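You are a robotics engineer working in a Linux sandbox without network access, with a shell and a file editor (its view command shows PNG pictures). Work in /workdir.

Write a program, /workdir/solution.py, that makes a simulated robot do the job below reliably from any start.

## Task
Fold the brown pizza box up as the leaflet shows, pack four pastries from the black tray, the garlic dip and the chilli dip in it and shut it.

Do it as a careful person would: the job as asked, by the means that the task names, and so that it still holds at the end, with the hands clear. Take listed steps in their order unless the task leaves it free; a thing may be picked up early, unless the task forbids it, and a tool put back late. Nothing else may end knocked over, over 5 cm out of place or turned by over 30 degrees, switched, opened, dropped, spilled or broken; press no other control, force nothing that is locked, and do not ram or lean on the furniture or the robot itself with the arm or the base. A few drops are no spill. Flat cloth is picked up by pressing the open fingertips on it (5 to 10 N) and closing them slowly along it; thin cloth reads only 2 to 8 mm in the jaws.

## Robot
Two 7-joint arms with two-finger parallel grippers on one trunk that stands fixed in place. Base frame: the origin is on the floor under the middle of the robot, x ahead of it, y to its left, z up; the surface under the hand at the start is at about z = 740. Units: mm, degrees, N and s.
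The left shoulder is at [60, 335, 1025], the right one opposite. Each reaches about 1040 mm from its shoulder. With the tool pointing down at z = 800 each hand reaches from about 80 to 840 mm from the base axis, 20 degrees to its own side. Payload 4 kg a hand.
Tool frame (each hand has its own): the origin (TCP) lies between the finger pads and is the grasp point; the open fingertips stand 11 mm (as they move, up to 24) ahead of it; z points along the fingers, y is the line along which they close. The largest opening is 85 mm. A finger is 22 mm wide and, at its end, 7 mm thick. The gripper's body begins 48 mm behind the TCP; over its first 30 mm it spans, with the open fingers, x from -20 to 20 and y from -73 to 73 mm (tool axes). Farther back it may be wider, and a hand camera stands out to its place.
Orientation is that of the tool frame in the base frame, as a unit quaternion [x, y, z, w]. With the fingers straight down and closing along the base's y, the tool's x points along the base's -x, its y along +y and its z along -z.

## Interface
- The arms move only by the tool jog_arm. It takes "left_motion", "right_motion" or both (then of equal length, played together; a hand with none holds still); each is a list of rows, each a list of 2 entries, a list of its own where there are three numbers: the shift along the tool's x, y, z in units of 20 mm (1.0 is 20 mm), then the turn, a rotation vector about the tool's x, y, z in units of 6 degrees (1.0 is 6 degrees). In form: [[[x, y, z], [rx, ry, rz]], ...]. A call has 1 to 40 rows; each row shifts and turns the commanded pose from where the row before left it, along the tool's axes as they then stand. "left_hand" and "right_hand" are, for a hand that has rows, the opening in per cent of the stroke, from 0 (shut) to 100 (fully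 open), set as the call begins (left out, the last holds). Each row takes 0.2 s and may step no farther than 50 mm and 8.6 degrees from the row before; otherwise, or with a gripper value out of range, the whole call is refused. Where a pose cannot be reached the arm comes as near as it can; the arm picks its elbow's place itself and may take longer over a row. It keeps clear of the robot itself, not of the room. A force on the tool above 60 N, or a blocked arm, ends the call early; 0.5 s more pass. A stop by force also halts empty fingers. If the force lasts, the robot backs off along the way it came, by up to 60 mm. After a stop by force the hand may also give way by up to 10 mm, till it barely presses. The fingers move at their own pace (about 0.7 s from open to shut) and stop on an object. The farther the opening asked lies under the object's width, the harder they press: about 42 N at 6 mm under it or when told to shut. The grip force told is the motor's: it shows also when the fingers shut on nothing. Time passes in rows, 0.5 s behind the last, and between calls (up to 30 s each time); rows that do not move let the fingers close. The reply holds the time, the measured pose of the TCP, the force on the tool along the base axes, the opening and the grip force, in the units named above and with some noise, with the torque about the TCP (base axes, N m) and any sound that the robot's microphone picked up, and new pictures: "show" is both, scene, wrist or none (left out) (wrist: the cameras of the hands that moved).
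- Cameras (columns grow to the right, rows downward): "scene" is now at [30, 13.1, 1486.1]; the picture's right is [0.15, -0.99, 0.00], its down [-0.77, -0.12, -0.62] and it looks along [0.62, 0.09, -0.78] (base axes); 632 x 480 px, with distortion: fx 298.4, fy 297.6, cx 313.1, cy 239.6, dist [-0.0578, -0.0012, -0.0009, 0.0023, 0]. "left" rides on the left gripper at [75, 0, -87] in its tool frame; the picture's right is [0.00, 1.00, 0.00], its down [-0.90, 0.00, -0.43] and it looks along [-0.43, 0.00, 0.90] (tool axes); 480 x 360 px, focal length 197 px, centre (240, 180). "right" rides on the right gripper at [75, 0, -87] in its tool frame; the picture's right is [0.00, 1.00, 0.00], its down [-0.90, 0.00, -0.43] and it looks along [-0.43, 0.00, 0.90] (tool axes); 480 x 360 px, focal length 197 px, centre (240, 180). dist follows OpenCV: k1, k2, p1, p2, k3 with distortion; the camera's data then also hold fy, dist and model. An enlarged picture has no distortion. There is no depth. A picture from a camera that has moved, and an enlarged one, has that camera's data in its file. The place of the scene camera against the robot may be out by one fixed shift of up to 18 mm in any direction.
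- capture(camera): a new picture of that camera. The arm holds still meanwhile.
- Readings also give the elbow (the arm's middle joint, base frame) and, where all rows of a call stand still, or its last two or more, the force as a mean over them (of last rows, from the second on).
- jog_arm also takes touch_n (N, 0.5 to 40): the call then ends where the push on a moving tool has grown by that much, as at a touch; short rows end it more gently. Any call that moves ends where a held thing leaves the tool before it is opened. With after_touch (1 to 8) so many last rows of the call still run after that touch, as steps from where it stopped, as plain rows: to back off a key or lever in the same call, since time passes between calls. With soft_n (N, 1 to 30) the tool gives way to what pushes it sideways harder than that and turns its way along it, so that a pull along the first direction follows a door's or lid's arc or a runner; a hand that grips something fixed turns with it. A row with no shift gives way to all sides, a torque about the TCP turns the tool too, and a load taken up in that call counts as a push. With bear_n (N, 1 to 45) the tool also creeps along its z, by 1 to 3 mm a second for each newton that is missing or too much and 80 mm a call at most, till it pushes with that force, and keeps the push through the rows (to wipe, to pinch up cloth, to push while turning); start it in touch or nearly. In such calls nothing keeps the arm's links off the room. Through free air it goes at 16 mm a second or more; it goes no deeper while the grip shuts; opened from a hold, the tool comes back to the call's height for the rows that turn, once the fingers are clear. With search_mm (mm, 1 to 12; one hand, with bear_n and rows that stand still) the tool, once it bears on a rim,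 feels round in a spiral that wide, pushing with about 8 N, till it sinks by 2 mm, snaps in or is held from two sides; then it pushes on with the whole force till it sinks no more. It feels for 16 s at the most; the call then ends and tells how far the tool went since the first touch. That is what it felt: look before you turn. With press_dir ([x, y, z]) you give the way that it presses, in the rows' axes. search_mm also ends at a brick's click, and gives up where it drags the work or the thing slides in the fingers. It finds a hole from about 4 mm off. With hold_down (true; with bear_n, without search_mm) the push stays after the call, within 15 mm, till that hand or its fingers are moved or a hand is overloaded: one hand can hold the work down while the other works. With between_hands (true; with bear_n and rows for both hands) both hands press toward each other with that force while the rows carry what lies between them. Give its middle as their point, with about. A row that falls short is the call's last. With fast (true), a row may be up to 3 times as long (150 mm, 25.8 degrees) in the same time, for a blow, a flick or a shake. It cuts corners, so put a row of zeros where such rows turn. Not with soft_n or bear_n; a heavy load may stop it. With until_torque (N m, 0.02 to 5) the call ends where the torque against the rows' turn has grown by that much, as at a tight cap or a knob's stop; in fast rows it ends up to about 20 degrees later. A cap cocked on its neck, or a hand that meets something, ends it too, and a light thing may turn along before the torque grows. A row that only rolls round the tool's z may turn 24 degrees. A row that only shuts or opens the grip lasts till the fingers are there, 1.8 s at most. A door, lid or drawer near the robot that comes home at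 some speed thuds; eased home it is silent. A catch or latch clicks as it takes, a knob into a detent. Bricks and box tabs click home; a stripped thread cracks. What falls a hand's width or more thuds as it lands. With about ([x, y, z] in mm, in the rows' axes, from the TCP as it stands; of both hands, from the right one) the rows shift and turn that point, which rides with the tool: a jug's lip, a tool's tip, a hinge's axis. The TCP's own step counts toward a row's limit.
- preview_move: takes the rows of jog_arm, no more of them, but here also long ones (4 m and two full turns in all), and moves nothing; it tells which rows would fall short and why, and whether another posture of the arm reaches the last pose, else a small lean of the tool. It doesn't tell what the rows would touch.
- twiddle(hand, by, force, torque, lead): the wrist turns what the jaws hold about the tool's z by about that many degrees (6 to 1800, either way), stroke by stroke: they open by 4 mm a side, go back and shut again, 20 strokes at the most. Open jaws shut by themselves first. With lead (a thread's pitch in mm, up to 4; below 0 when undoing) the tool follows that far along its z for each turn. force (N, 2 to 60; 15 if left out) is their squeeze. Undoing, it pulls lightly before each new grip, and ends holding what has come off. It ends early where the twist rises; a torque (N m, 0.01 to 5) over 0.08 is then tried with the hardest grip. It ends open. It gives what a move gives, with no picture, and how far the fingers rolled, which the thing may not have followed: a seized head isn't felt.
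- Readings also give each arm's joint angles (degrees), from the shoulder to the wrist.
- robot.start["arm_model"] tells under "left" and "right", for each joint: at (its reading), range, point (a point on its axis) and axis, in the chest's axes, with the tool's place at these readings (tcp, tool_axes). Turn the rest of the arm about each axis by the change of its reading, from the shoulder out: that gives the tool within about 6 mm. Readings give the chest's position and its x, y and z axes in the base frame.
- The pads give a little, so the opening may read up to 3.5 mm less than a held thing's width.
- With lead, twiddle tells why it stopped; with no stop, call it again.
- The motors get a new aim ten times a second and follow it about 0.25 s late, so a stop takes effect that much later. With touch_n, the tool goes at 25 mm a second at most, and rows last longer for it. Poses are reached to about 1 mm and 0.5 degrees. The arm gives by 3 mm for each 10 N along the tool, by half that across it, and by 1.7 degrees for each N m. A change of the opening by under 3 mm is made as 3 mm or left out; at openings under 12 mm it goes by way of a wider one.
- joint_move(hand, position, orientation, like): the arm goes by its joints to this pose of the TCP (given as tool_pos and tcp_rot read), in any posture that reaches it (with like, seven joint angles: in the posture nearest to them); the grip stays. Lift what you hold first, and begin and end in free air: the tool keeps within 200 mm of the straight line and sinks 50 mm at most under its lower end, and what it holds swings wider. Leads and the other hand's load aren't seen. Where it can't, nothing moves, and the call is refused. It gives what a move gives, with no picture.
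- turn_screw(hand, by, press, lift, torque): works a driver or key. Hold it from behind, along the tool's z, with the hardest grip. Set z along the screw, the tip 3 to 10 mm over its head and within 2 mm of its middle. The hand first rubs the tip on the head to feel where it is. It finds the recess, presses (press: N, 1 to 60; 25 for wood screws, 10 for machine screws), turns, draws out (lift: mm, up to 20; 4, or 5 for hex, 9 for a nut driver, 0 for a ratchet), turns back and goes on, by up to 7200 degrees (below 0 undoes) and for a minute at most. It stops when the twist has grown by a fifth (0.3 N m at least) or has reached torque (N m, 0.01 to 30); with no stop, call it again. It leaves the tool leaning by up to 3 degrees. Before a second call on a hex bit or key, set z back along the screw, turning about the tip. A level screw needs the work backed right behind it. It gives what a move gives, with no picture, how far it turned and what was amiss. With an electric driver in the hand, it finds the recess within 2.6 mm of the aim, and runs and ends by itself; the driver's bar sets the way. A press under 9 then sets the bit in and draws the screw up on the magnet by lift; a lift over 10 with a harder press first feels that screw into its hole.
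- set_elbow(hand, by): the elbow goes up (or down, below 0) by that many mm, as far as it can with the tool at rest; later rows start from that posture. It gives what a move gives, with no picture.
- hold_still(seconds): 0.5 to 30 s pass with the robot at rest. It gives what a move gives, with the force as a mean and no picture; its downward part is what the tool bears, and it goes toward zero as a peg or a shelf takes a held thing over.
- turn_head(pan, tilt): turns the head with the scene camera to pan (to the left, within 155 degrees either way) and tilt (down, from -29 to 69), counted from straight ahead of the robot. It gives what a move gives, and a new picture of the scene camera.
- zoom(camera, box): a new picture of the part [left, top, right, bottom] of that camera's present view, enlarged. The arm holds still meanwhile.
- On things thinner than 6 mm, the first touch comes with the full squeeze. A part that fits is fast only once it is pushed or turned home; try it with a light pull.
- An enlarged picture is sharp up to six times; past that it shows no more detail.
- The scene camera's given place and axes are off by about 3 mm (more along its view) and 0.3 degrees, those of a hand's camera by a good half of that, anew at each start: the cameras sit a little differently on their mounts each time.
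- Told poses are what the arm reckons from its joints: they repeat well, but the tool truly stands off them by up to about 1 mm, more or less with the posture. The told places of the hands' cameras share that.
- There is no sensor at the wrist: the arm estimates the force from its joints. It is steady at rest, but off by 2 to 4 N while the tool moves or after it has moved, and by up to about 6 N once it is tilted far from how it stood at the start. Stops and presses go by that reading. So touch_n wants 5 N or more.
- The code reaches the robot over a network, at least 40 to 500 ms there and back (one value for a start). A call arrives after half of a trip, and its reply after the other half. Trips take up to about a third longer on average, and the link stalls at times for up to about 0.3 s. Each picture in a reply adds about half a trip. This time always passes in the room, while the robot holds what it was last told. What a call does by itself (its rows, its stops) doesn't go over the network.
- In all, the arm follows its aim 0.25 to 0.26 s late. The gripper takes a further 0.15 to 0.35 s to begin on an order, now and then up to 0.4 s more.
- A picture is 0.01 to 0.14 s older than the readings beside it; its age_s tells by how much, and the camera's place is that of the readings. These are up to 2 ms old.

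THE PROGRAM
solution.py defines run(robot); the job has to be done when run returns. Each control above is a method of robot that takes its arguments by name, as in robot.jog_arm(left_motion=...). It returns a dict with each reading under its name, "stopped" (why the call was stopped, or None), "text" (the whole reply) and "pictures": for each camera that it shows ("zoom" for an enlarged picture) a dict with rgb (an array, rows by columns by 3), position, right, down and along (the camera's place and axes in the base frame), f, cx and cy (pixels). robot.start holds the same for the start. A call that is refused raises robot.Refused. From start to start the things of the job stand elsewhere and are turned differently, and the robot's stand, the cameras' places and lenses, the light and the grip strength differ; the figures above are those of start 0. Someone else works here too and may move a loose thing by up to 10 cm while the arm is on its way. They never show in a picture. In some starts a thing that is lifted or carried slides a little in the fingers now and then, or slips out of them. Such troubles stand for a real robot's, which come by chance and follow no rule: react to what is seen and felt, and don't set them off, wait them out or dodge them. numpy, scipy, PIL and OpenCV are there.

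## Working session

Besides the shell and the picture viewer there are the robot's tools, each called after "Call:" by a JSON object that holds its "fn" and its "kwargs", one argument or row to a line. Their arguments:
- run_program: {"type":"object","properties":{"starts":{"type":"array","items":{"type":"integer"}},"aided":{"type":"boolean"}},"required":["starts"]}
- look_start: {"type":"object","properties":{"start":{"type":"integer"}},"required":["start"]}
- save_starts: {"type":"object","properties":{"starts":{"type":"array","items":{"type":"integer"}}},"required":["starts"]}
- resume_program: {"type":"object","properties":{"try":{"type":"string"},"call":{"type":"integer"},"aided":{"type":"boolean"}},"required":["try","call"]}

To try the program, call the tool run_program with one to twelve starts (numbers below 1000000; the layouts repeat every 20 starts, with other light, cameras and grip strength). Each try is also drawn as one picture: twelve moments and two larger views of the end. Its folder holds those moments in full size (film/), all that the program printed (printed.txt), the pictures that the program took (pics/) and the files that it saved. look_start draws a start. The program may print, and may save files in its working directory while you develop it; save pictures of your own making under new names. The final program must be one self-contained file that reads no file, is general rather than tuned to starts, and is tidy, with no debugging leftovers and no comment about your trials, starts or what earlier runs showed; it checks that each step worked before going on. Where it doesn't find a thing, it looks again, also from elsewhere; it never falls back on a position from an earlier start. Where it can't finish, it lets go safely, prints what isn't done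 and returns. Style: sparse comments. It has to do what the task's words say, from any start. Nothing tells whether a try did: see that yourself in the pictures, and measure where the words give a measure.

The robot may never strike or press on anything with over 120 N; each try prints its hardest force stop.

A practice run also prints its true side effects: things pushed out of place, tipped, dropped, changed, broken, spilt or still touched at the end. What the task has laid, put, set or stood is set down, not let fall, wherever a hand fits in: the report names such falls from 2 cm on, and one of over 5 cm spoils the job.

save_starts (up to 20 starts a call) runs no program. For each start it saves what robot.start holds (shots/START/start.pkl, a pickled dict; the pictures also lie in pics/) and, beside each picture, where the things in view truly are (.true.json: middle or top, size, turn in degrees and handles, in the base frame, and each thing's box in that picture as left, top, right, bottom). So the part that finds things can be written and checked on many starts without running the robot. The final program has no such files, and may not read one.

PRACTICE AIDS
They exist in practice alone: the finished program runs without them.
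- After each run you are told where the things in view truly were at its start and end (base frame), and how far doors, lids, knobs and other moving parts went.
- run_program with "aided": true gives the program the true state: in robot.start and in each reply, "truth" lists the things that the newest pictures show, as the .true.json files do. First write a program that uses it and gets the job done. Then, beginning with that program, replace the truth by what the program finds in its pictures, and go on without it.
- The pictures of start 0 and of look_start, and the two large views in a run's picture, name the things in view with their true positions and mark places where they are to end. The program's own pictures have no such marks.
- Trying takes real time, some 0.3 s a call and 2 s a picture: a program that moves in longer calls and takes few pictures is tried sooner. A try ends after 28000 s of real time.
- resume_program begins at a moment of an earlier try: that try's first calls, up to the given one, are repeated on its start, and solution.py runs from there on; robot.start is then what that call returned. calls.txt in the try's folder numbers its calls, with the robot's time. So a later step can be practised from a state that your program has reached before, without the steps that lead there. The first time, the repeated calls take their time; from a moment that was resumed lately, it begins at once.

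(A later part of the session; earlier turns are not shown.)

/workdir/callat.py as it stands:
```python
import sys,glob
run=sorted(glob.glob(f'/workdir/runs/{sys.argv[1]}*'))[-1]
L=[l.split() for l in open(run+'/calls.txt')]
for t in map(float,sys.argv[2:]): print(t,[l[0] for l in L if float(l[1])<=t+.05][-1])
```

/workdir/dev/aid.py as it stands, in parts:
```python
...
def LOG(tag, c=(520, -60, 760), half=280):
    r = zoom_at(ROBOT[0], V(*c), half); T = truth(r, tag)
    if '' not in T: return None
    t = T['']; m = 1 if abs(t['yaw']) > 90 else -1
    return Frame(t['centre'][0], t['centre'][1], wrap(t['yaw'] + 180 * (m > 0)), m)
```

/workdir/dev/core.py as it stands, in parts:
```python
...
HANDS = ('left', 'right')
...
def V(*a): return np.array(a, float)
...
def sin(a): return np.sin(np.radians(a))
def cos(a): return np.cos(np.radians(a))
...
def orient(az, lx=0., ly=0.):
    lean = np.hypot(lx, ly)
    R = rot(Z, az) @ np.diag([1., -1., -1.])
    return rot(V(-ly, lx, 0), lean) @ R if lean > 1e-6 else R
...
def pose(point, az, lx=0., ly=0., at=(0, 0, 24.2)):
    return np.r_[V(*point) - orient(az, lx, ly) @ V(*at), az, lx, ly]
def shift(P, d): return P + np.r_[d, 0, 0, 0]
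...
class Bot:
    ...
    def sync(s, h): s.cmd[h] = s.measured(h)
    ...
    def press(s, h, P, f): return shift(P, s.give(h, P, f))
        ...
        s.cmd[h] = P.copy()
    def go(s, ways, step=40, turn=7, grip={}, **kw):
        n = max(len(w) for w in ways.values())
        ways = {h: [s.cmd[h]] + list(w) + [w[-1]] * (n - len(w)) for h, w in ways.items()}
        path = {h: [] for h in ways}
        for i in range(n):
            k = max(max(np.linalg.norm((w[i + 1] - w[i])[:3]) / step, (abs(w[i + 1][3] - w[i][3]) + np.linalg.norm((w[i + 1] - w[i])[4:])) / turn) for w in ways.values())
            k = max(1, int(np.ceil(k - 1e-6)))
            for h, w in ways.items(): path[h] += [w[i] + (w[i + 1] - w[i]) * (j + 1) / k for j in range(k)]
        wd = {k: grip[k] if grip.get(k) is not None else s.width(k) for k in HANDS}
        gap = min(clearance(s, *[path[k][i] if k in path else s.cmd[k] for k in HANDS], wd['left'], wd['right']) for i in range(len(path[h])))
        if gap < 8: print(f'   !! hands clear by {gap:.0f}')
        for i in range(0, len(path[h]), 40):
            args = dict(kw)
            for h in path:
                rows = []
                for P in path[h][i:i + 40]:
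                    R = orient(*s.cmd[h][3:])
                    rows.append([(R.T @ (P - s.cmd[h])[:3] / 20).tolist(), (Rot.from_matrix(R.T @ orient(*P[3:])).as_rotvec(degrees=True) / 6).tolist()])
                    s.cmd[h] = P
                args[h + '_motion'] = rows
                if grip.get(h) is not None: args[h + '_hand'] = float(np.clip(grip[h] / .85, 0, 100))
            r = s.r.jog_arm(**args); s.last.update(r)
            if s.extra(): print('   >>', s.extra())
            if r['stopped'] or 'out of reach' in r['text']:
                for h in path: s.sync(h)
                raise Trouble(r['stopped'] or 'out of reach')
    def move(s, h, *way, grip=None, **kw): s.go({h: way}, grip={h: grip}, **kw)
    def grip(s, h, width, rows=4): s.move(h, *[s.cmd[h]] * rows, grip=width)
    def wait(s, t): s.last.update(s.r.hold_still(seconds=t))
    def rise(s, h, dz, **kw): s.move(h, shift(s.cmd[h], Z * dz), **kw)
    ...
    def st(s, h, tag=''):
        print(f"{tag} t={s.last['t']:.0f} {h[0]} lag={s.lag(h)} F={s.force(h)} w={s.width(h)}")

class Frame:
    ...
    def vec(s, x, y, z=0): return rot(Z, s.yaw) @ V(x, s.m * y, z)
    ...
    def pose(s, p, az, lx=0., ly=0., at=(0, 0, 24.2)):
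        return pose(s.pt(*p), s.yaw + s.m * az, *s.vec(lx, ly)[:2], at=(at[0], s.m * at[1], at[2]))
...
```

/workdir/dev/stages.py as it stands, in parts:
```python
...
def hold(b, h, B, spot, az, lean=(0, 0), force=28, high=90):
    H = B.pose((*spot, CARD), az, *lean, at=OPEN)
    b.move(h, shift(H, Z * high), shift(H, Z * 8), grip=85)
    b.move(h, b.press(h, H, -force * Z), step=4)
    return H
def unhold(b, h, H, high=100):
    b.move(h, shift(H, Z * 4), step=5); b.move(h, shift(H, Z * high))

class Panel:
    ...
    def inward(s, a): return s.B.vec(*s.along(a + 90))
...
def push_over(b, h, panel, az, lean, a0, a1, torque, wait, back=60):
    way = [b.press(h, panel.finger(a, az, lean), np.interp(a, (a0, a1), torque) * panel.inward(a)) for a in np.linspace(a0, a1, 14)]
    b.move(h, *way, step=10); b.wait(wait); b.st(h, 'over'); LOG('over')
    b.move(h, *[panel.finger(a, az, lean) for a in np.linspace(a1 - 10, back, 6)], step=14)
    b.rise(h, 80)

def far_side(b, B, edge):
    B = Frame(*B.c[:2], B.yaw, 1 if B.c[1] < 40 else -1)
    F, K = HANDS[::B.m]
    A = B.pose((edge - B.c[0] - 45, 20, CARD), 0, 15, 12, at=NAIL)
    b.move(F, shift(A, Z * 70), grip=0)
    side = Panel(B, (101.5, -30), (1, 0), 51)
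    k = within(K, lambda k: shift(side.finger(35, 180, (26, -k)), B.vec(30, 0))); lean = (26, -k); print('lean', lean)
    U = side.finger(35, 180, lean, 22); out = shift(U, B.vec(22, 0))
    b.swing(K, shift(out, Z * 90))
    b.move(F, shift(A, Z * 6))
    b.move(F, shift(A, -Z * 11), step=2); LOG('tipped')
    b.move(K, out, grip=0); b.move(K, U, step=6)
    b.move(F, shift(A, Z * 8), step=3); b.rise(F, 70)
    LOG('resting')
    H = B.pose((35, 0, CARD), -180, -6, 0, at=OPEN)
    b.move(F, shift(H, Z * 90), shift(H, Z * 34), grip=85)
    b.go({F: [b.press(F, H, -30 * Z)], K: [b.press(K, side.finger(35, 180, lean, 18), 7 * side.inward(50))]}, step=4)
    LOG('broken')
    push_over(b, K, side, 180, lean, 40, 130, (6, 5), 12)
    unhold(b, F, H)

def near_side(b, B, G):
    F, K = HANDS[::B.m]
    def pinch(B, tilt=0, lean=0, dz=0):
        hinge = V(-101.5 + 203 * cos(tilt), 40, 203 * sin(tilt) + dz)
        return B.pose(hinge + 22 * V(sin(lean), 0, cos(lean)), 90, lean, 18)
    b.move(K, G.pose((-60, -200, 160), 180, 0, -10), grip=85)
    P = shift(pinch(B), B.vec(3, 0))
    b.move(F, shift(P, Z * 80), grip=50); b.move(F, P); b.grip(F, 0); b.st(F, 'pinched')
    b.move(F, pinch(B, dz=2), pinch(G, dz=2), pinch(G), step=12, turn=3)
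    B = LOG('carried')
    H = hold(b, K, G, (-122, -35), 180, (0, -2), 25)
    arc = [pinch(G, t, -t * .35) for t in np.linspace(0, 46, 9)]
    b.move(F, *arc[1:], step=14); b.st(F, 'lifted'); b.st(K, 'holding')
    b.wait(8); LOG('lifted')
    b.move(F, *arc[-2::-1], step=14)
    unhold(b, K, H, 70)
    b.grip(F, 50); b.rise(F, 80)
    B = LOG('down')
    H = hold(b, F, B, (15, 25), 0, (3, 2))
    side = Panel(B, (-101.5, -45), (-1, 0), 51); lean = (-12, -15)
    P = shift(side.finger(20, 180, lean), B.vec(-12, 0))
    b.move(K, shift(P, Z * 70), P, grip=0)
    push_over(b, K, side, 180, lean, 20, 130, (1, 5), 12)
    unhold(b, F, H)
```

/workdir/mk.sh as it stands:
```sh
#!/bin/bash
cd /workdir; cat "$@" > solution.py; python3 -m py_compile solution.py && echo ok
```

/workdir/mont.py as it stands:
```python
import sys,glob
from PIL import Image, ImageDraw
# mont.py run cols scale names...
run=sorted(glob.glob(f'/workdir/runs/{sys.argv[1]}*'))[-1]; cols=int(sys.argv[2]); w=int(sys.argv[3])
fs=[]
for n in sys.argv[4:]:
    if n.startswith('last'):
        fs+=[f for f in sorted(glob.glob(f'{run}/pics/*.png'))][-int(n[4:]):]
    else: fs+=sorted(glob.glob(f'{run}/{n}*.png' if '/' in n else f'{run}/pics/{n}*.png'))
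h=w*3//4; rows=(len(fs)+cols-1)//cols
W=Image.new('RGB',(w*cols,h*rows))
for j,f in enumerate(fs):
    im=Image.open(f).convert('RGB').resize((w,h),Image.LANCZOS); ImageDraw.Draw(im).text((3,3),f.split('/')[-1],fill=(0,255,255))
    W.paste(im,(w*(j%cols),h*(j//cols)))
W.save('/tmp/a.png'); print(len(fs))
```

View /tmp/a.png

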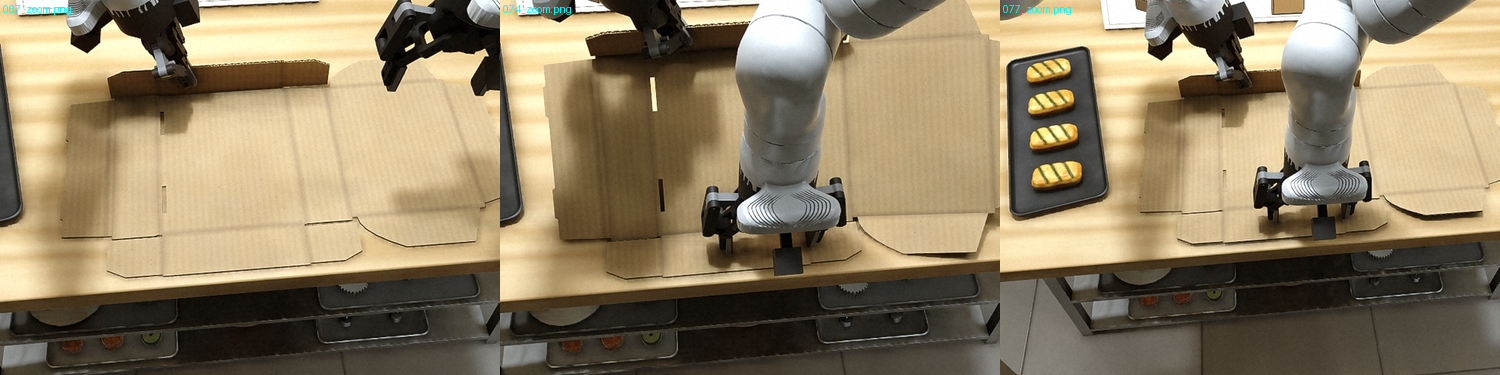

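```bash
cd /workdir
python3 - <<'E'
s=open('/workdir/dev/stages.py').read()
s=s.replace("""    b.move(F, *arc[-2::-1], step=14)
    unhold(b, K, H, 70)
""","""    unhold(b, K, H, 60); b.move(K, shift(H, G.vec(-10, -40, 110)))
    b.move(F, *arc[-2::-1], step=14)
""")
s=s.replace("b.move(h, shift(H, Z * 4), step=5); b.move(h, shift(H, Z * high))","b.move(h, shift(H, Z * 4), step=5, grip=85); b.move(h, shift(H, Z * high))")
s=s.replace("push_over(b, K, side, 180, lean, 40, 130, (6, 5), 12)","push_over(b, K, side, 180, lean, 40, 138, (6, 5), 12)")
open('/workdir/dev/stages.py','w').write(s)
s=open('/workdir/dev/core.py').read()
s=s.replace("""                for h in path: s.sync(h)
""","""                for h in path: s.sync(h)
                if 'left the tool' in (r['stopped'] or '') and not holding: return s.go({h: w[-1:] for h, w in ways.items()}, step, turn, **kw)
""").replace("grip={}, **kw):","grip={}, holding=False, **kw):")
open('/workdir/dev/core.py','w').write(s)
E
cat > dev/m.py <<'E'
def main(robot):
    b = Bot(robot); edge = 405
    B = LOG('start')
    near_side(b, B, Frame(edge + 157, B.c[1], 0, 1))
    LOG('done'); print('T', b.last['t'])
E
./mk.sh dev/core.py dev/aid.py dev/stages.py dev/m.py
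```

```text
ok
```

Call:
{"fn": "resume_program", "kwargs": {
  "try": "016_start11",
  "call": 43,
  "aided": true
}}

```text
start 11: the program ran to its end; ended at 173 s after 33 calls; force stops 0; side effects: none; picture: runs/017_start11/film.png
truly, at the start (base frame, mm): brown pizza box middle [572.0, -33.0, 741.0], turned -180.0 degrees; pastry middle [529.0, 268.0, 755.0], turned -83.0 degrees; brown pizza box inside top [572.0, -35.0, 743.0], turned -180.0 degrees; pastry middle [729.0, 308.0, 755.0], turned -74.0 degrees; pastry middle [595.0, 281.0, 755.0], turned -80.0 degrees; pastry middle [662.0, 295.0, 755.0], turned -77.0 degrees; garlic dip middle [500.0, -458.0, 756.0], turned 68.0 degrees; chilli dip middle [584.0, -491.0, 756.0], turned 68.0 degrees; brown pizza box inner wall middle [571.0, 132.0, 741.0], turned to -0.0 degrees (shut 90.0, open 0.0); brown pizza box wall top middle [571.0, 103.0, 741.0], turned to -0.0 degrees (shut 90.0, open 0.0); black tray middle [629.0, 288.0, 745.0], turned -78.0 degrees; brown pizza box right front ear middle [444.0, 74.0, 741.0], turned to -0.0 degrees (shut 90.0, open 0.0); brown pizza box front wall middle [571.0, 74.0, 741.0], turned to -0.0 degrees (shut 90.0, open 0.0); brown pizza box right back ear middle [446.0, -141.0, 741.0], turned to 0.0 degrees (shut 90.0, open 0.0); brown pizza box right lid wing middle [457.0, -246.0, 741.0], turned to 0.0 degrees (shut 90.0, open 0.0); brown pizza box left front ear middle [698.0, 75.0, 741.0], turned to -0.0 degrees (shut 90.0, open 0.0)
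truly, at the end (base frame, mm): brown pizza box middle [563.0, -34.0, 742.0], turned -180.0 degrees; pastry middle [529.0, 268.0, 755.0], turned -83.0 degrees; brown pizza box inside top [563.0, -36.0, 743.0], turned -180.0 degrees; pastry middle [729.0, 308.0, 755.0], turned -74.0 degrees; pastry middle [595.0, 281.0, 755.0], turned -80.0 degrees; pastry middle [662.0, 295.0, 755.0], turned -77.0 degrees; garlic dip middle [500.0, -458.0, 756.0], turned 68.0 degrees; chilli dip middle [584.0, -491.0, 756.0], turned 68.0 degrees; brown pizza box right side middle [456.0, -34.0, 766.0], turned to 76.6 degrees (shut 90.0, open 0.0); brown pizza box right back ear middle [457.0, -141.0, 766.0], turned to 0.1 degrees (shut 90.0, open 0.0); brown pizza box left side middle [673.0, -33.0, 766.0], turned to 70.8 degrees (shut 90.0, open 0.0); brown pizza box front wall middle [563.0, 73.0, 742.0], turned to 0.0 degrees (shut 90.0, open 0.0); brown pizza box left front ear middle [673.0, 74.0, 766.0], turned to 0.0 degrees (shut 90.0, open 0.0); brown pizza box wall top middle [563.0, 102.0, 742.0], turned to 0.0 degrees (shut 90.0, open 0.0); brown pizza box right front ear middle [456.0, 73.0, 766.0], turned to 0.0 degrees (shut 90.0, open 0.0); brown pizza box back wall middle [564.0, -141.0, 742.0], turned to -0.0 degrees (shut 90.0, open 0.0)
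truly, parts that move: brown pizza box inner wall turns from 90 (shut) to 0 (open) degrees: -0 at the start, -0 to -0 on the way, 0 at the end; brown pizza box wall top turns from 90 (shut) to 0 (open) degrees: -0 at the start, -0 to -0 on the way, 0 at the end; brown pizza box right front ear turns from 90 (shut) to 0 (open) degrees: -0 at the start, -0 to -0 on the way, 0 at the end; brown pizza box front wall turns from 90 (shut) to 0 (open) degrees: -0 at the start, -0 to -0 on the way, 0 at the end; brown pizza box right back ear turns from 90 (shut) to 0 (open) degrees: 0 at the start, -0.2 to 0.2 on the way, 0.1 at the end; brown pizza box right lid wing turns from 90 (shut) to 0 (open) degrees: 0 at the start, 0 to 13.7 on the way, 13.7 at the end; brown pizza box left front ear turns from 90 (shut) to 0 (open) degrees: -0 at the start, -0 to -0 on the way, 0 at the end; brown pizza box back wall turns from 90 (shut) to 0 (open) degrees: -0 at the start, -0 to 3 on the way, -0 at the end
   T start ([439.0, -35.0, 742.0], -179.0, 0) Rs=0 Ls=71 Lfe=0 Lbe=0 fw=0 wt=-0 iw=-0 bw=0
pinched t=110 l lag=[-0.1  0.3  1.5] F=[-0.8 -1.6  3.1] w=2.9
   T carried ([562.0, -36.0, 742.0], -180.0, 0) Ls=90 Lfe=0 Lbe=0 fw=0 wt=0 iw=0 bw=-0 Rw=0
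lifted t=121 l lag=[1.1 1.4 0.1] F=[ 3.2  2.6 -2.2] w=3.1
holding t=121 r lag=[ 3.1 -0.3 12.6] F=[-1.7 -3.4 27.3] w=86.8
   T lifted ([531.0, -35.0, 814.0], -179.0, 45) Rs=45 Ls=61 Rfe=0 Lfe=0 Rbe=0 Lbe=2 fw=0 bw=3
   >> stopped in row 4 (right hand): the held thing left the tool; the commanded pose is now the measured one
   T down ([562.0, -33.0, 742.0], 180.0, 0) Rs=24 Ls=71 Lfe=0 Rbe=0 Lbe=1 fw=-0 bw=0 Rw=14
over t=167 r lag=[-1.  -0.9 -1.7] F=[-4.6  0.3  0.2] w=0.0
   T over ([564.0, -34.0, 741.0], -180.0, 0) Rs=130 Ls=71 Rfe=0 Lfe=0 Rbe=0 fw=0 wt=0 bw=0
   T done ([563.0, -34.0, 742.0], -180.0, 0) Rs=77 Ls=71 Rfe=0 Lfe=0 Rbe=0 fw=0 wt=0 bw=-0
T 172.5
```

```bash
cd /workdir; python3 callat.py 017 172.5; cat >> dev/stages.py <<'E'

def ear(b, h, B, sx, sy, az, lean, reach=158):
    R = orient(az, *lean)
    def finger(a):
        d = V(-sx * sin(a), sy * cos(a), 0); t = V(-sx * cos(a), -sy * sin(a), 0)
        half = 11 * abs(R[:, 0] @ t) + 8 * abs(R[:, 1] @ t)
        return B.pose(V(sx * 108, sy * 79, 26) + 35 * d - (half + 1.3) * t, az, *lean)
    P = shift(finger(0), B.vec(sx * 18, 0))
    b.move(h, shift(P, Z * 65), P, grip=0)
    b.move(h, finger(0), *[finger(a) for a in np.linspace(15, reach, 12)], step=12)
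    b.wait(4); LOG('ear')
    b.move(h, *[finger(a) for a in np.linspace(reach - 15, 60, 6)], step=14); b.rise(h, 65)
def ears(b, B):
    F, K = HANDS[::B.m]
    b.move(F, B.pose((0, 130, 110), 0, 0, 8))
    H = hold(b, K, B, (0, -150), 90, (0, -8), 20)
    for sx in (1, -1): ear(b, F, B, sx, 1, 0, (0, 3))
    unhold(b, K, H)
    H = hold(b, F, B, (0, 130), 90, (0, 8), 20)
    for sx in (1, -1): ear(b, K, B, sx, -1, 0, (0, -3))
    unhold(b, F, H)
E
cat > dev/m.py <<'E'
def main(robot):
    b = Bot(robot); edge = 405
    B = LOG('start')
    ears(b, B)
    LOG('done'); print('T', b.last['t'])
E
./mk.sh dev/core.py dev/aid.py dev/stages.py dev/m.py; tail -2 runs/017_start11/calls.txt
```

```text
172.5 75
ok
75 172.5 s jog_arm
76 172.6 s zoom
```

Call:
{"fn": "resume_program", "kwargs": {
  "try": "017_start11",
  "call": 75,
  "aided": true
}}

```text
start 11: the program ran to its end; ended at 248 s after 36 calls; force stops 0; side effects: none; picture: runs/018_start11/film.png
truly, at the start (base frame, mm): brown pizza box middle [572.0, -33.0, 741.0], turned -180.0 degrees; pastry middle [529.0, 268.0, 755.0], turned -83.0 degrees; brown pizza box inside top [572.0, -35.0, 743.0], turned -180.0 degrees; pastry middle [729.0, 308.0, 755.0], turned -74.0 degrees; pastry middle [595.0, 281.0, 755.0], turned -80.0 degrees; pastry middle [662.0, 295.0, 755.0], turned -77.0 degrees; garlic dip middle [500.0, -458.0, 756.0], turned 68.0 degrees; chilli dip middle [584.0, -491.0, 756.0], turned 68.0 degrees; brown pizza box inner wall middle [571.0, 132.0, 741.0], turned to -0.0 degrees (shut 90.0, open 0.0); brown pizza box wall top middle [571.0, 103.0, 741.0], turned to -0.0 degrees (shut 90.0, open 0.0); black tray middle [629.0, 288.0, 745.0], turned -78.0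 degrees; brown pizza box right front ear middle [444.0, 74.0, 741.0], turned to -0.0 degrees (shut 90.0, open 0.0); brown pizza box front wall middle [571.0, 74.0, 741.0], turned to -0.0 degrees (shut 90.0, open 0.0); brown pizza box right back ear middle [446.0, -141.0, 741.0], turned to 0.0 degrees (shut 90.0, open 0.0); brown pizza box right lid wing middle [457.0, -246.0, 741.0], turned to 0.0 degrees (shut 90.0, open 0.0); brown pizza box left front ear middle [698.0, 75.0, 741.0], turned to -0.0 degrees (shut 90.0, open 0.0)
truly, at the end (base frame, mm): brown pizza box middle [564.0, -34.0, 742.0], turned -180.0 degrees; pastry middle [529.0, 268.0, 755.0], turned -83.0 degrees; brown pizza box inside top [564.0, -36.0, 743.0], turned -180.0 degrees; pastry middle [729.0, 308.0, 755.0], turned -74.0 degrees; pastry middle [595.0, 281.0, 755.0], turned -80.0 degrees; pastry middle [662.0, 295.0, 755.0], turned -77.0 degrees; garlic dip middle [500.0, -458.0, 756.0], turned 68.0 degrees; chilli dip middle [584.0, -491.0, 756.0], turned 68.0 degrees; brown pizza box right back ear middle [481.0, -112.0, 775.0], turned to 89.9 degrees (shut 90.0, open 0.0); brown pizza box wall top middle [564.0, 102.0, 742.0], turned to -0.2 degrees (shut 90.0, open 0.0); brown pizza box front wall middle [564.0, 73.0, 742.0], turned to -0.0 degrees (shut 90.0, open 0.0); brown pizza box inner wall middle [564.0, 131.0, 742.0], turned to 0.4 degrees (shut 90.0, open 0.0); brown pizza box right front ear middle [481.0, 44.0, 776.0], turned to 89.7 degrees (shut 90.0, open 0.0); brown pizza box left front ear middle [650.0, 46.0, 777.0], turned to 87.2 degrees (shut 90.0, open 0.0); brown pizza box back wall middle [564.0, -141.0, 742.0], turned to -0.1 degrees (shut 90.0, open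 0.0); brown pizza box right side middle [454.0, -34.0, 766.0], turned to 69.8 degrees (shut 90.0, open 0.0)
truly, parts that move: brown pizza box inner wall turns from 90 (shut) to 0 (open) degrees: -0 at the start, -0 to 0.4 on the way, 0.4 at the end; brown pizza box wall top turns from 90 (shut) to 0 (open) degrees: -0 at the start, -0.2 to 0.4 on the way, -0.2 at the end; brown pizza box right front ear turns from 90 (shut) to 0 (open) degrees: -0 at the start, -0 to 156.4 on the way, 89.7 at the end; brown pizza box front wall turns from 90 (shut) to 0 (open) degrees: -0 at the start, -0.3 to -0 on the way, -0 at the end; brown pizza box right back ear turns from 90 (shut) to 0 (open) degrees: 0 at the start, -0.2 to 155.5 on the way, 89.9 at the end; brown pizza box right lid wing turns from 90 (shut) to 0 (open) degrees: 0 at the start, 0 to 13.7 on the way, 13.6 at the end; brown pizza box left front ear turns from 90 (shut) to 0 (open) degrees: -0 at the start, -0 to 152.1 on the way, 87.2 at the end; brown pizza box left side turns from 90 (shut) to 0 (open) degrees: 70.8 at the start, 60.8 to 90.2 on the way, 64.6 at the end
   T start ([563.0, -34.0, 742.0], -180.0, 0) Rs=77 Ls=71 Rfe=0 Lfe=0 Rbe=0 fw=0 wt=0 bw=-0
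   T ear ([563.0, -34.0, 742.0], -180.0, 0) Ls=65 Lfe=151 Rbe=0 Lbe=1 fw=0 wt=0 bw=-0 lid=0
   T ear ([564.0, -34.0, 742.0], -180.0, 0) Rs=69 Rfe=156 Rbe=0 Lbe=1 fw=-0 wt=0 bw=0 lid=0
   T ear ([564.0, -34.0, 742.0], -180.0, 0) Ls=65 Rfe=90 Lfe=87 Lbe=148 fw=-0 wt=-0 iw=0 bw=-0
   T ear ([564.0, -34.0, 742.0], -180.0, 0) Rs=70 Rfe=90 Lfe=87 Rbe=155 fw=-0 wt=-0 iw=0 bw=-0
   T done ([564.0, -34.0, 742.0], -180.0, 0) Rs=70 Rfe=90 Lfe=87 Rbe=90 fw=-0 wt=-0 iw=0 bw=-0
T 248.0
```

```bash
cd /workdir; python3 callat.py 018 248
cat >> dev/stages.py <<'E'

def front(b, B):
    F, K = HANDS[::B.m]
    chain = Panel(B, (-40, 81.5), (0, 1), 107); lean = (0, 48)
    U = chain.finger(13, -90, lean, 22); out = shift(U, B.vec(0, 25, 4))
    b.move(F, shift(out, Z * 90), grip=0)
    P = B.pose((-107, 10, 24), -90, 0, -12)
    b.move(K, shift(P, Z * 80), grip=55); b.move(K, P); b.grip(K, 0)
    b.move(K, shift(P, B.vec(5, 0, 50)), step=12); LOG('lifted')
    b.move(F, out); b.move(F, U, step=8)
    b.move(K, shift(P, B.vec(2, 0, 12)), step=8); b.grip(K, 45); b.rise(K, 70)
    B = LOG('resting')
    H = hold(b, K, B, (0, -25), -90, (0, -10), 30)
    B = LOG('held'); chain = Panel(B, (-40, 81.5), (0, 1), 107)
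    b.move(F, *[b.press(F, chain.finger(a, -90, (0, np.interp(a, (15, 90), (48, 25)))), 3 * chain.inward(a)) for a in np.linspace(15, 88, 8)], step=12)
    LOG('up'); b.st(F)
    for a in (20, 45, 70, 95, 115):
        top = V(-15, 78, 51); d = V(0, -sin(a), cos(a)); t = V(0, -cos(a), -sin(a)); R = orient(-90, 0, 20)
        half = 11 * abs(R[:, 0] @ t) + 1.3
        b.move(F, b.press(F, B.pose(top + 37 * d - half * t, -90, 0, 20), 7 * B.vec(*t)), step=6); LOG(f'roll {a}'); b.st(F)
E
cat > dev/m.py <<'E'
def main(robot):
    b = Bot(robot); edge = 405
    B = LOG('start')
    front(b, B)
    print('T', b.last['t'])
E
./mk.sh dev/core.py dev/aid.py dev/stages.py dev/m.py
```

```text
248.0 110
ok
```

Call:
{"fn": "resume_program", "kwargs": {
  "try": "018_start11",
  "call": 110,
  "aided": true
}}

```text
start 11: the program ran to its end; ended at 290 s after 29 calls; force stops 0; side effects: pz box is still touched; pz box inner is still touched; picture: runs/019_start11/film.png
truly, at the start (base frame, mm): brown pizza box middle [572.0, -33.0, 741.0], turned -180.0 degrees; pastry middle [529.0, 268.0, 755.0], turned -83.0 degrees; brown pizza box inside top [572.0, -35.0, 743.0], turned -180.0 degrees; pastry middle [729.0, 308.0, 755.0], turned -74.0 degrees; pastry middle [595.0, 281.0, 755.0], turned -80.0 degrees; pastry middle [662.0, 295.0, 755.0], turned -77.0 degrees; garlic dip middle [500.0, -458.0, 756.0], turned 68.0 degrees; chilli dip middle [584.0, -491.0, 756.0], turned 68.0 degrees; brown pizza box inner wall middle [571.0, 132.0, 741.0], turned to -0.0 degrees (shut 90.0, open 0.0); brown pizza box wall top middle [571.0, 103.0, 741.0], turned to -0.0 degrees (shut 90.0, open 0.0); black tray middle [629.0, 288.0, 745.0], turned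 -78.0 degrees; brown pizza box right front ear middle [444.0, 74.0, 741.0], turned to -0.0 degrees (shut 90.0, open 0.0); brown pizza box front wall middle [571.0, 74.0, 741.0], turned to -0.0 degrees (shut 90.0, open 0.0); brown pizza box right back ear middle [446.0, -141.0, 741.0], turned to 0.0 degrees (shut 90.0, open 0.0); brown pizza box right lid wing middle [457.0, -246.0, 741.0], turned to 0.0 degrees (shut 90.0, open 0.0); brown pizza box left front ear middle [698.0, 75.0, 741.0], turned to -0.0 degrees (shut 90.0, open 0.0)
truly, at the end (base frame, mm): brown pizza box middle [562.0, -36.0, 741.0], turned 180.0 degrees; pastry middle [529.0, 268.0, 755.0], turned -83.0 degrees; brown pizza box inside top [562.0, -37.0, 743.0], turned 180.0 degrees; pastry middle [729.0, 308.0, 755.0], turned -74.0 degrees; pastry middle [595.0, 281.0, 755.0], turned -80.0 degrees; pastry middle [662.0, 295.0, 755.0], turned -77.0 degrees; brown pizza box inner wall middle [562.0, 2.0, 798.0], turned to 8.0 degrees (shut 90.0, open 0.0); brown pizza box wall top middle [562.0, 29.0, 792.0], turned to 54.8 degrees (shut 90.0, open 0.0); brown pizza box front wall middle [562.0, 39.0, 766.0], turned to 105.3 degrees (shut 90.0, open 0.0); brown pizza box back wall middle [562.0, -143.0, 742.0], turned to 0.0 degrees (shut 90.0, open 0.0); brown pizza box right front ear middle [466.0, 18.0, 771.0], turned to 146.2 degrees (shut 90.0, open 0.0); brown pizza box right back ear middle [477.0, -114.0, 776.0], turned to 89.8 degrees (shut 90.0, open 0.0); brown pizza box left back ear middle [645.0, -116.0, 775.0], turned to 85.2 degrees (shut 90.0, open 0.0); brown pizza box right side middle [451.0, -35.0, 765.0], turned to 66.9 degrees (shut 90.0, open 0.0); brown pizza box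 left side middle [672.0, -36.0, 766.0], turned to 70.0 degrees (shut 90.0, open 0.0); brown pizza box left front ear middle [658.0, 17.0, 771.0], turned to 148.4 degrees (shut 90.0, open 0.0)
truly, parts that move: brown pizza box inner wall turns from 90 (shut) to 0 (open) degrees: -0 at the start, -0 to 12.9 on the way, 8 at the end; brown pizza box wall top turns from 90 (shut) to 0 (open) degrees: -0 at the start, -0.2 to 54.8 on the way, 54.8 at the end; brown pizza box right front ear turns from 90 (shut) to 0 (open) degrees: -0 at the start, -0 to 156.4 on the way, 146.2 at the end; brown pizza box front wall turns from 90 (shut) to 0 (open) degrees: -0 at the start, -0.3 to 105.3 on the way, 105.3 at the end; brown pizza box right back ear turns from 90 (shut) to 0 (open) degrees: 0 at the start, 0 to 155.5 on the way, 89.8 at the end; brown pizza box right lid wing turns from 90 (shut) to 0 (open) degrees: 0 at the start, 0 to 13.6 on the way, 13.6 at the end; brown pizza box left front ear turns from 90 (shut) to 0 (open) degrees: -0 at the start, -0 to 152.1 on the way, 148.4 at the end; brown pizza box right side turns from 90 (shut) to 0 (open) degrees: 76.6 at the start, 66.9 to 89.8 on the way, 66.9 at the end
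   T start ([564.0, -34.0, 742.0], -180.0, 0) Rs=70 Rfe=90 Lfe=87 Rbe=90 fw=-0 wt=-0 iw=0 bw=-0
   T lifted ([562.0, -33.0, 770.0], 180.0, 12) Rs=78 Rfe=90 Rbe=90 fw=0 wt=-0 iw=0 bw=-0
   T resting ([562.0, -35.0, 748.0], 180.0, 4) Rs=77 Rfe=90 Lfe=87 Rbe=90 fw=3 wt=2 iw=2
   T held ([562.0, -36.0, 741.0], 180.0, 0) Rs=77 Ls=65 Rbe=90 Lbe=85 fw=9 wt=4 iw=4 bw=0
   T up ([562.0, -36.0, 741.0], 180.0, 0) Rs=77 Rfe=90 Rbe=90 Lbe=85 fw=84 wt=6 iw=6 bw=0
 t=282 l lag=[ 0.4  0.5 -0.3] F=[-0.2  0.6  1.9] w=0.0
   T roll 20 ([562.0, -36.0, 741.0], 180.0, 0) Rs=76 Rfe=127 Rbe=90 Lbe=85 fw=97 wt=10 iw=8 bw=0
 t=284 l lag=[ 0.   1.  -0.5] F=[-2.9  2.   1.8] w=0.0
   T roll 45 ([562.0, -36.0, 741.0], 180.0, 0) Rs=73 Rfe=147 Rbe=90 Lbe=85 fw=102 wt=21 iw=13 bw=0
 t=286 l lag=[-0.1  1.3  0.7] F=[-2.8  2.9  1.8] w=0.0
   T roll 70 ([562.0, -36.0, 741.0], 180.0, 0) Rs=71 Rfe=147 Rbe=90 Lbe=85 fw=103 wt=44 iw=13 bw=0
 t=287 l lag=[ 0.4 -0.3  3.4] F=[-2.8  1.1  6.8] w=0.0
   T roll 95 ([562.0, -36.0, 741.0], 180.0, 0) Rs=69 Rfe=149 Rbe=90 Lbe=85 fw=105 wt=51 iw=10 bw=0
 t=288 l lag=[ 0.2 -2.4 12. ] F=[-6.1  1.2 21.4] w=0.0
   !! hands clear by 7
   T roll 115 ([562.0, -36.0, 741.0], 180.0, 0) Rs=67 Rfe=146 Rbe=90 Lbe=85 fw=105 wt=55 iw=8 bw=0
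 t=290 l lag=[-0.3 -4.5 21. ] F=[-10.9   1.8  37.1] w=0.0
T 289.6
```

```bash
cd /workdir; python3 mont.py 019 3 500 last6
```

```text
6
```

View /tmp/a.png

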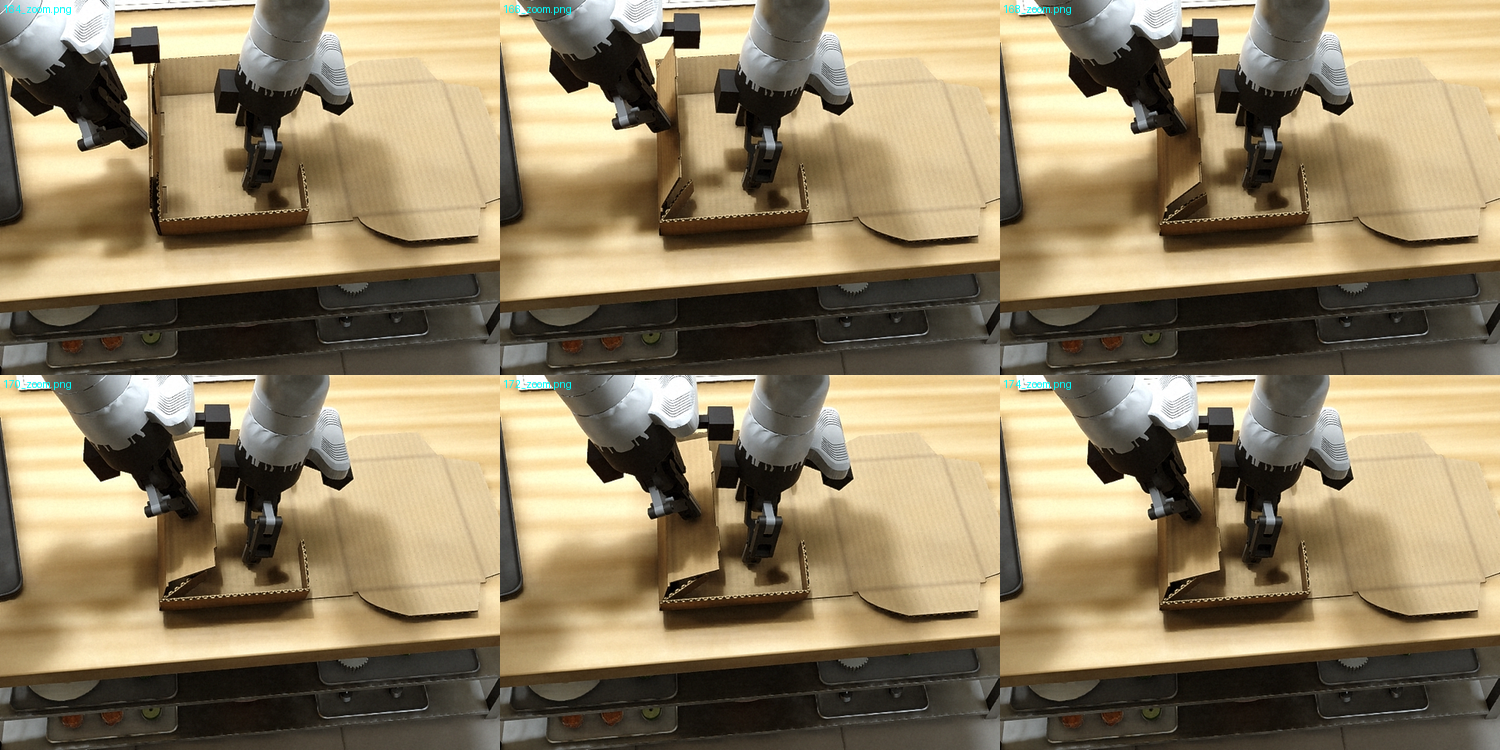

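```bash
cd /workdir
python3 - <<'E'
s=open('/workdir/dev/stages.py').read()
s=s.replace("np.interp(a, (a0, a1), torque) * panel.inward(a)) for a in np.linspace(a0, a1, 14)]","np.interp(a, (a0, 130, a1), torque) * panel.inward(a)) for a in np.linspace(a0, a1, 16)]")
s=s.replace("for a in np.linspace(a1 - 10, back, 6)]","for a in np.linspace(a1 - 10, back, 7)]")
s=s.replace("40, 138, (6, 5), 12)","40, 156, (6, 6, 24), 8, 75)").replace("20, 130, (1, 5), 12)","20, 152, (1, 5, 24), 8, 75)")
s=s.replace("V(sx * 108, sy * 79, 26)","V(sx * 104, sy * 79, 22)")
s=s.replace("P = shift(finger(0), B.vec(sx * 18, 0))","P = finger(-58)").replace("b.move(h, finger(0), *[finger(a) for a in np.linspace(15, reach, 12)], step=12)","b.move(h, *[finger(a) for a in np.linspace(-45, reach, 15)], step=12)")
s=s.replace("reach=158","reach=150")
s=s.replace("P = B.pose((-107, 10, 24), -90, 0, -12)","P = B.pose((-102, 10, 24), -90, 0, -12)")
open('/workdir/dev/stages.py','w').write(s)
E
cat > dev/m.py <<'E'
def main(robot):
    b = Bot(robot); edge = 405
    B = LOG('start')
    far_side(b, B, edge)
    B = LOG('done'); print('T', b.last['t'])
    near_side(b, B, Frame(edge + 157, B.c[1], 0, 1))
    B = LOG('done'); print('T', b.last['t'])
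    ears(b, B)
    B = LOG('done'); print('T', b.last['t'])
E
./mk.sh dev/core.py dev/aid.py dev/stages.py dev/m.py; sed -n 15,24p runs/016_start11/calls.txt | tr '\n' ';'
```

```text
ok
15 33.4 s jog_arm;16 33.5 s capture;17 33.6 s zoom;18 34.9 s jog_arm;19 36.5 s jog_arm;20 37.8 s jog_arm;21 39.2 s jog_arm;22 40.2 s jog_arm;23 40.3 s zoom;24 42.0 s jog_arm;
```

Call:
{"fn": "resume_program", "kwargs": {
  "try": "016_start11",
  "call": 22,
  "aided": true
}}

```text
start 11: the program ran to its end; ended at 247 s after 88 calls; force stops 0; side effects: none; picture: runs/020_start11/film.png
truly, at the start (base frame, mm): brown pizza box middle [572.0, -33.0, 741.0], turned -180.0 degrees; pastry middle [529.0, 268.0, 755.0], turned -83.0 degrees; brown pizza box inside top [572.0, -35.0, 743.0], turned -180.0 degrees; pastry middle [729.0, 308.0, 755.0], turned -74.0 degrees; pastry middle [595.0, 281.0, 755.0], turned -80.0 degrees; pastry middle [662.0, 295.0, 755.0], turned -77.0 degrees; garlic dip middle [500.0, -458.0, 756.0], turned 68.0 degrees; chilli dip middle [584.0, -491.0, 756.0], turned 68.0 degrees; brown pizza box inner wall middle [571.0, 132.0, 741.0], turned to -0.0 degrees (shut 90.0, open 0.0); brown pizza box wall top middle [571.0, 103.0, 741.0], turned to -0.0 degrees (shut 90.0, open 0.0); black tray middle [629.0, 288.0, 745.0], turned -78.0 degrees; brown pizza box right front ear middle [444.0, 74.0, 741.0], turned to -0.0 degrees (shut 90.0, open 0.0); brown pizza box front wall middle [571.0, 74.0, 741.0], turned to -0.0 degrees (shut 90.0, open 0.0); brown pizza box right back ear middle [446.0, -141.0, 741.0], turned to 0.0 degrees (shut 90.0, open 0.0); brown pizza box right lid wing middle [457.0, -246.0, 741.0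], turned to 0.0 degrees (shut 90.0, open 0.0); brown pizza box left front ear middle [698.0, 75.0, 741.0], turned to -0.0 degrees (shut 90.0, open 0.0)
truly, at the end (base frame, mm): brown pizza box middle [562.0, -35.0, 742.0], turned -179.0 degrees; pastry middle [529.0, 268.0, 755.0], turned -83.0 degrees; brown pizza box inside top [562.0, -37.0, 743.0], turned -179.0 degrees; pastry middle [729.0, 308.0, 755.0], turned -74.0 degrees; pastry middle [595.0, 281.0, 755.0], turned -80.0 degrees; pastry middle [662.0, 295.0, 755.0], turned -77.0 degrees; garlic dip middle [500.0, -458.0, 756.0], turned 68.0 degrees; chilli dip middle [584.0, -491.0, 756.0], turned 68.0 degrees; brown pizza box right back ear middle [488.0, -117.0, 769.0], turned to 85.0 degrees (shut 90.0, open 0.0); brown pizza box wall top middle [560.0, 101.0, 742.0], turned to -0.2 degrees (shut 90.0, open 0.0); brown pizza box front wall middle [561.0, 72.0, 742.0], turned to -0.1 degrees (shut 90.0, open 0.0); brown pizza box inner wall middle [560.0, 129.0, 742.0], turned to 0.3 degrees (shut 90.0, open 0.0); brown pizza box left front ear middle [638.0, 46.0, 771.0], turned to 85.7 degrees (shut 90.0, open 0.0); brown pizza box right front ear middle [486.0, 48.0, 769.0], turned to 79.1 degrees (shut 90.0, open 0.0); brown pizza box back wall middle [563.0, -142.0, 742.0], turned to -0.1 degrees (shut 90.0, open 0.0); brown pizza box right side middle [459.0, -37.0, 767.0], turned to 85.7 degrees (shut 90.0, open 0.0)
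truly, parts that move: brown pizza box inner wall turns from 90 (shut) to 0 (open) degrees: -0 at the start, -0 to 1.3 on the way, 0.3 at the end; brown pizza box wall top turns from 90 (shut) to 0 (open) degrees: -0 at the start, -0.2 to 1.2 on the way, -0.2 at the end; brown pizza box right front ear turns from 90 (shut) to 0 (open) degrees: -0 at the start, -66.9 to 137.7 on the way, 79.1 at the end; brown pizza box front wall turns from 90 (shut) to 0 (open) degrees: -0 at the start, -0.4 to 0.1 on the way, -0.1 at the end; brown pizza box right back ear turns from 90 (shut) to 0 (open) degrees: 0 at the start, -63.1 to 147.6 on the way, 85 at the end; brown pizza box right lid wing turns from 90 (shut) to 0 (open) degrees: 0 at the start, 0 to 1.4 on the way, 1.4 at the end; brown pizza box left front ear turns from 90 (shut) to 0 (open) degrees: -0 at the start, -36.4 to 149.6 on the way, 85.7 at the end; brown pizza box back wall turns from 90 (shut) to 0 (open) degrees: -0 at the start, -0.1 to 15 on the way, -0.1 at the end
   T start ([446.0, -35.0, 742.0], -179.0, 0) Rs=0 Ls=0 Rbe=0 Lbe=0 fw=0 wt=0 bw=-0 lid=0
lean (26, -40)
   T tipped ([443.0, -35.0, 756.0], -179.0, 18) Rs=0 Ls=0 Rfe=0 Rbe=0 Lbe=0 fw=0 wt=0 bw=-0
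   T resting ([444.0, -35.0, 750.0], -179.0, 10) Rs=0 Ls=0 Rfe=0 Lfe=0 Lbe=0 fw=0 wt=0 bw=-0
   T broken ([438.0, -35.0, 741.0], -179.0, 0) Rs=0 Ls=28 Lfe=0 Lbe=0 fw=0 wt=0 iw=-0 bw=0
over t=84 r lag=[ 5.1  2.6 13.9] F=[ 7.4  1.3 20.4] w=0.0
   T over ([437.0, -35.0, 741.0], -179.0, 0) Rs=0 Ls=149 Lfe=-36 Lbe=-30 fw=0 wt=-0 iw=-0 bw=0
   T done ([438.0, -35.0, 742.0], -179.0, 0) Rs=0 Ls=88 Lfe=-18 Lbe=-14 fw=0 wt=-0 iw=-0 bw=-0
T 90.7
pinched t=106 l lag=[-0.2 -0.4  0.5] F=[ 0.1 -1.1 -0.6] w=2.9
   T carried ([562.0, -37.0, 742.0], -180.0, 0) Ls=90 Lfe=-18 Lbe=-14 fw=0 wt=0 iw=0 bw=-0 Rw=0
lifted t=117 l lag=[-0.2  1.   0.5] F=[ 3.7  0.9 -2.8] w=3.6
holding t=117 r lag=[ 2.1 -0.3 12.4] F=[-2.5 -5.3 27.5] w=86.3
   T lifted ([530.0, -35.0, 814.0], -180.0, 46) Rs=45 Ls=61 Rfe=0 Lfe=-18 Rbe=0 Lbe=-14 fw=0 bw=15
   >> stopped in row 4 (right hand): the held thing left the tool; the commanded pose is now the measured one
   T down ([562.0, -34.0, 742.0], 180.0, 0) Rs=24 Ls=88 Lfe=-18 Rbe=-0 Lbe=-14 fw=0 bw=-0 Rw=1
over t=160 r lag=[-2.1  3.1  3. ] F=[-6.3  2.1  9.5] w=0.0
   T over ([564.0, -35.0, 741.0], -180.0, 0) Rs=157 Ls=88 Rfe=-67 Lfe=-18 Rbe=-63 fw=0 wt=-0 bw=0
   T done ([564.0, -35.0, 742.0], -180.0, 0) Rs=93 Ls=88 Rfe=-37 Lfe=-18 Rbe=-35 fw=0 wt=-0 bw=0
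T 166.0
   T ear ([561.0, -38.0, 742.0], -179.0, 0) Ls=77 Lfe=148 Rbe=-35 Lbe=-14 fw=-0 wt=1 bw=-0 lid=0
   T ear ([561.0, -38.0, 742.0], -179.0, 0) Rs=90 Rfe=137 Lbe=-14 fw=-0 wt=1 iw=1 bw=0 lid=0
   T ear ([562.0, -35.0, 742.0], -179.0, 0) Ls=81 Rfe=79 Lfe=86 Lbe=150 fw=-0 wt=-0 iw=0 bw=-0
   T ear ([562.0, -35.0, 742.0], -179.0, 0) Rs=87 Rfe=79 Lfe=86 Rbe=147 fw=-0 wt=-0 iw=0 bw=-0
   T done ([562.0, -35.0, 742.0], -179.0, 0) Rs=86 Rfe=79 Lfe=86 Rbe=85 fw=-0 wt=-0 iw=0 bw=-0
T 246.6
```

```bash
cd /workdir; python3 callat.py 020 90.7 166 246.6
cat > dev/m.py <<'E'
def main(robot):
    b = Bot(robot); edge = 405
    B = LOG('start')
    front(b, B)
    print('T', b.last['t'])
E
sed -i "s/LOG(f'roll {a}'); b.st(F)/LOG(f'roll {a}', B.pt(0,50,20), 170); b.st(F)/" dev/stages.py
./mk.sh dev/core.py dev/aid.py dev/stages.py dev/m.py
```

```text
90.7 44
166.0 75
246.6 109
ok
```

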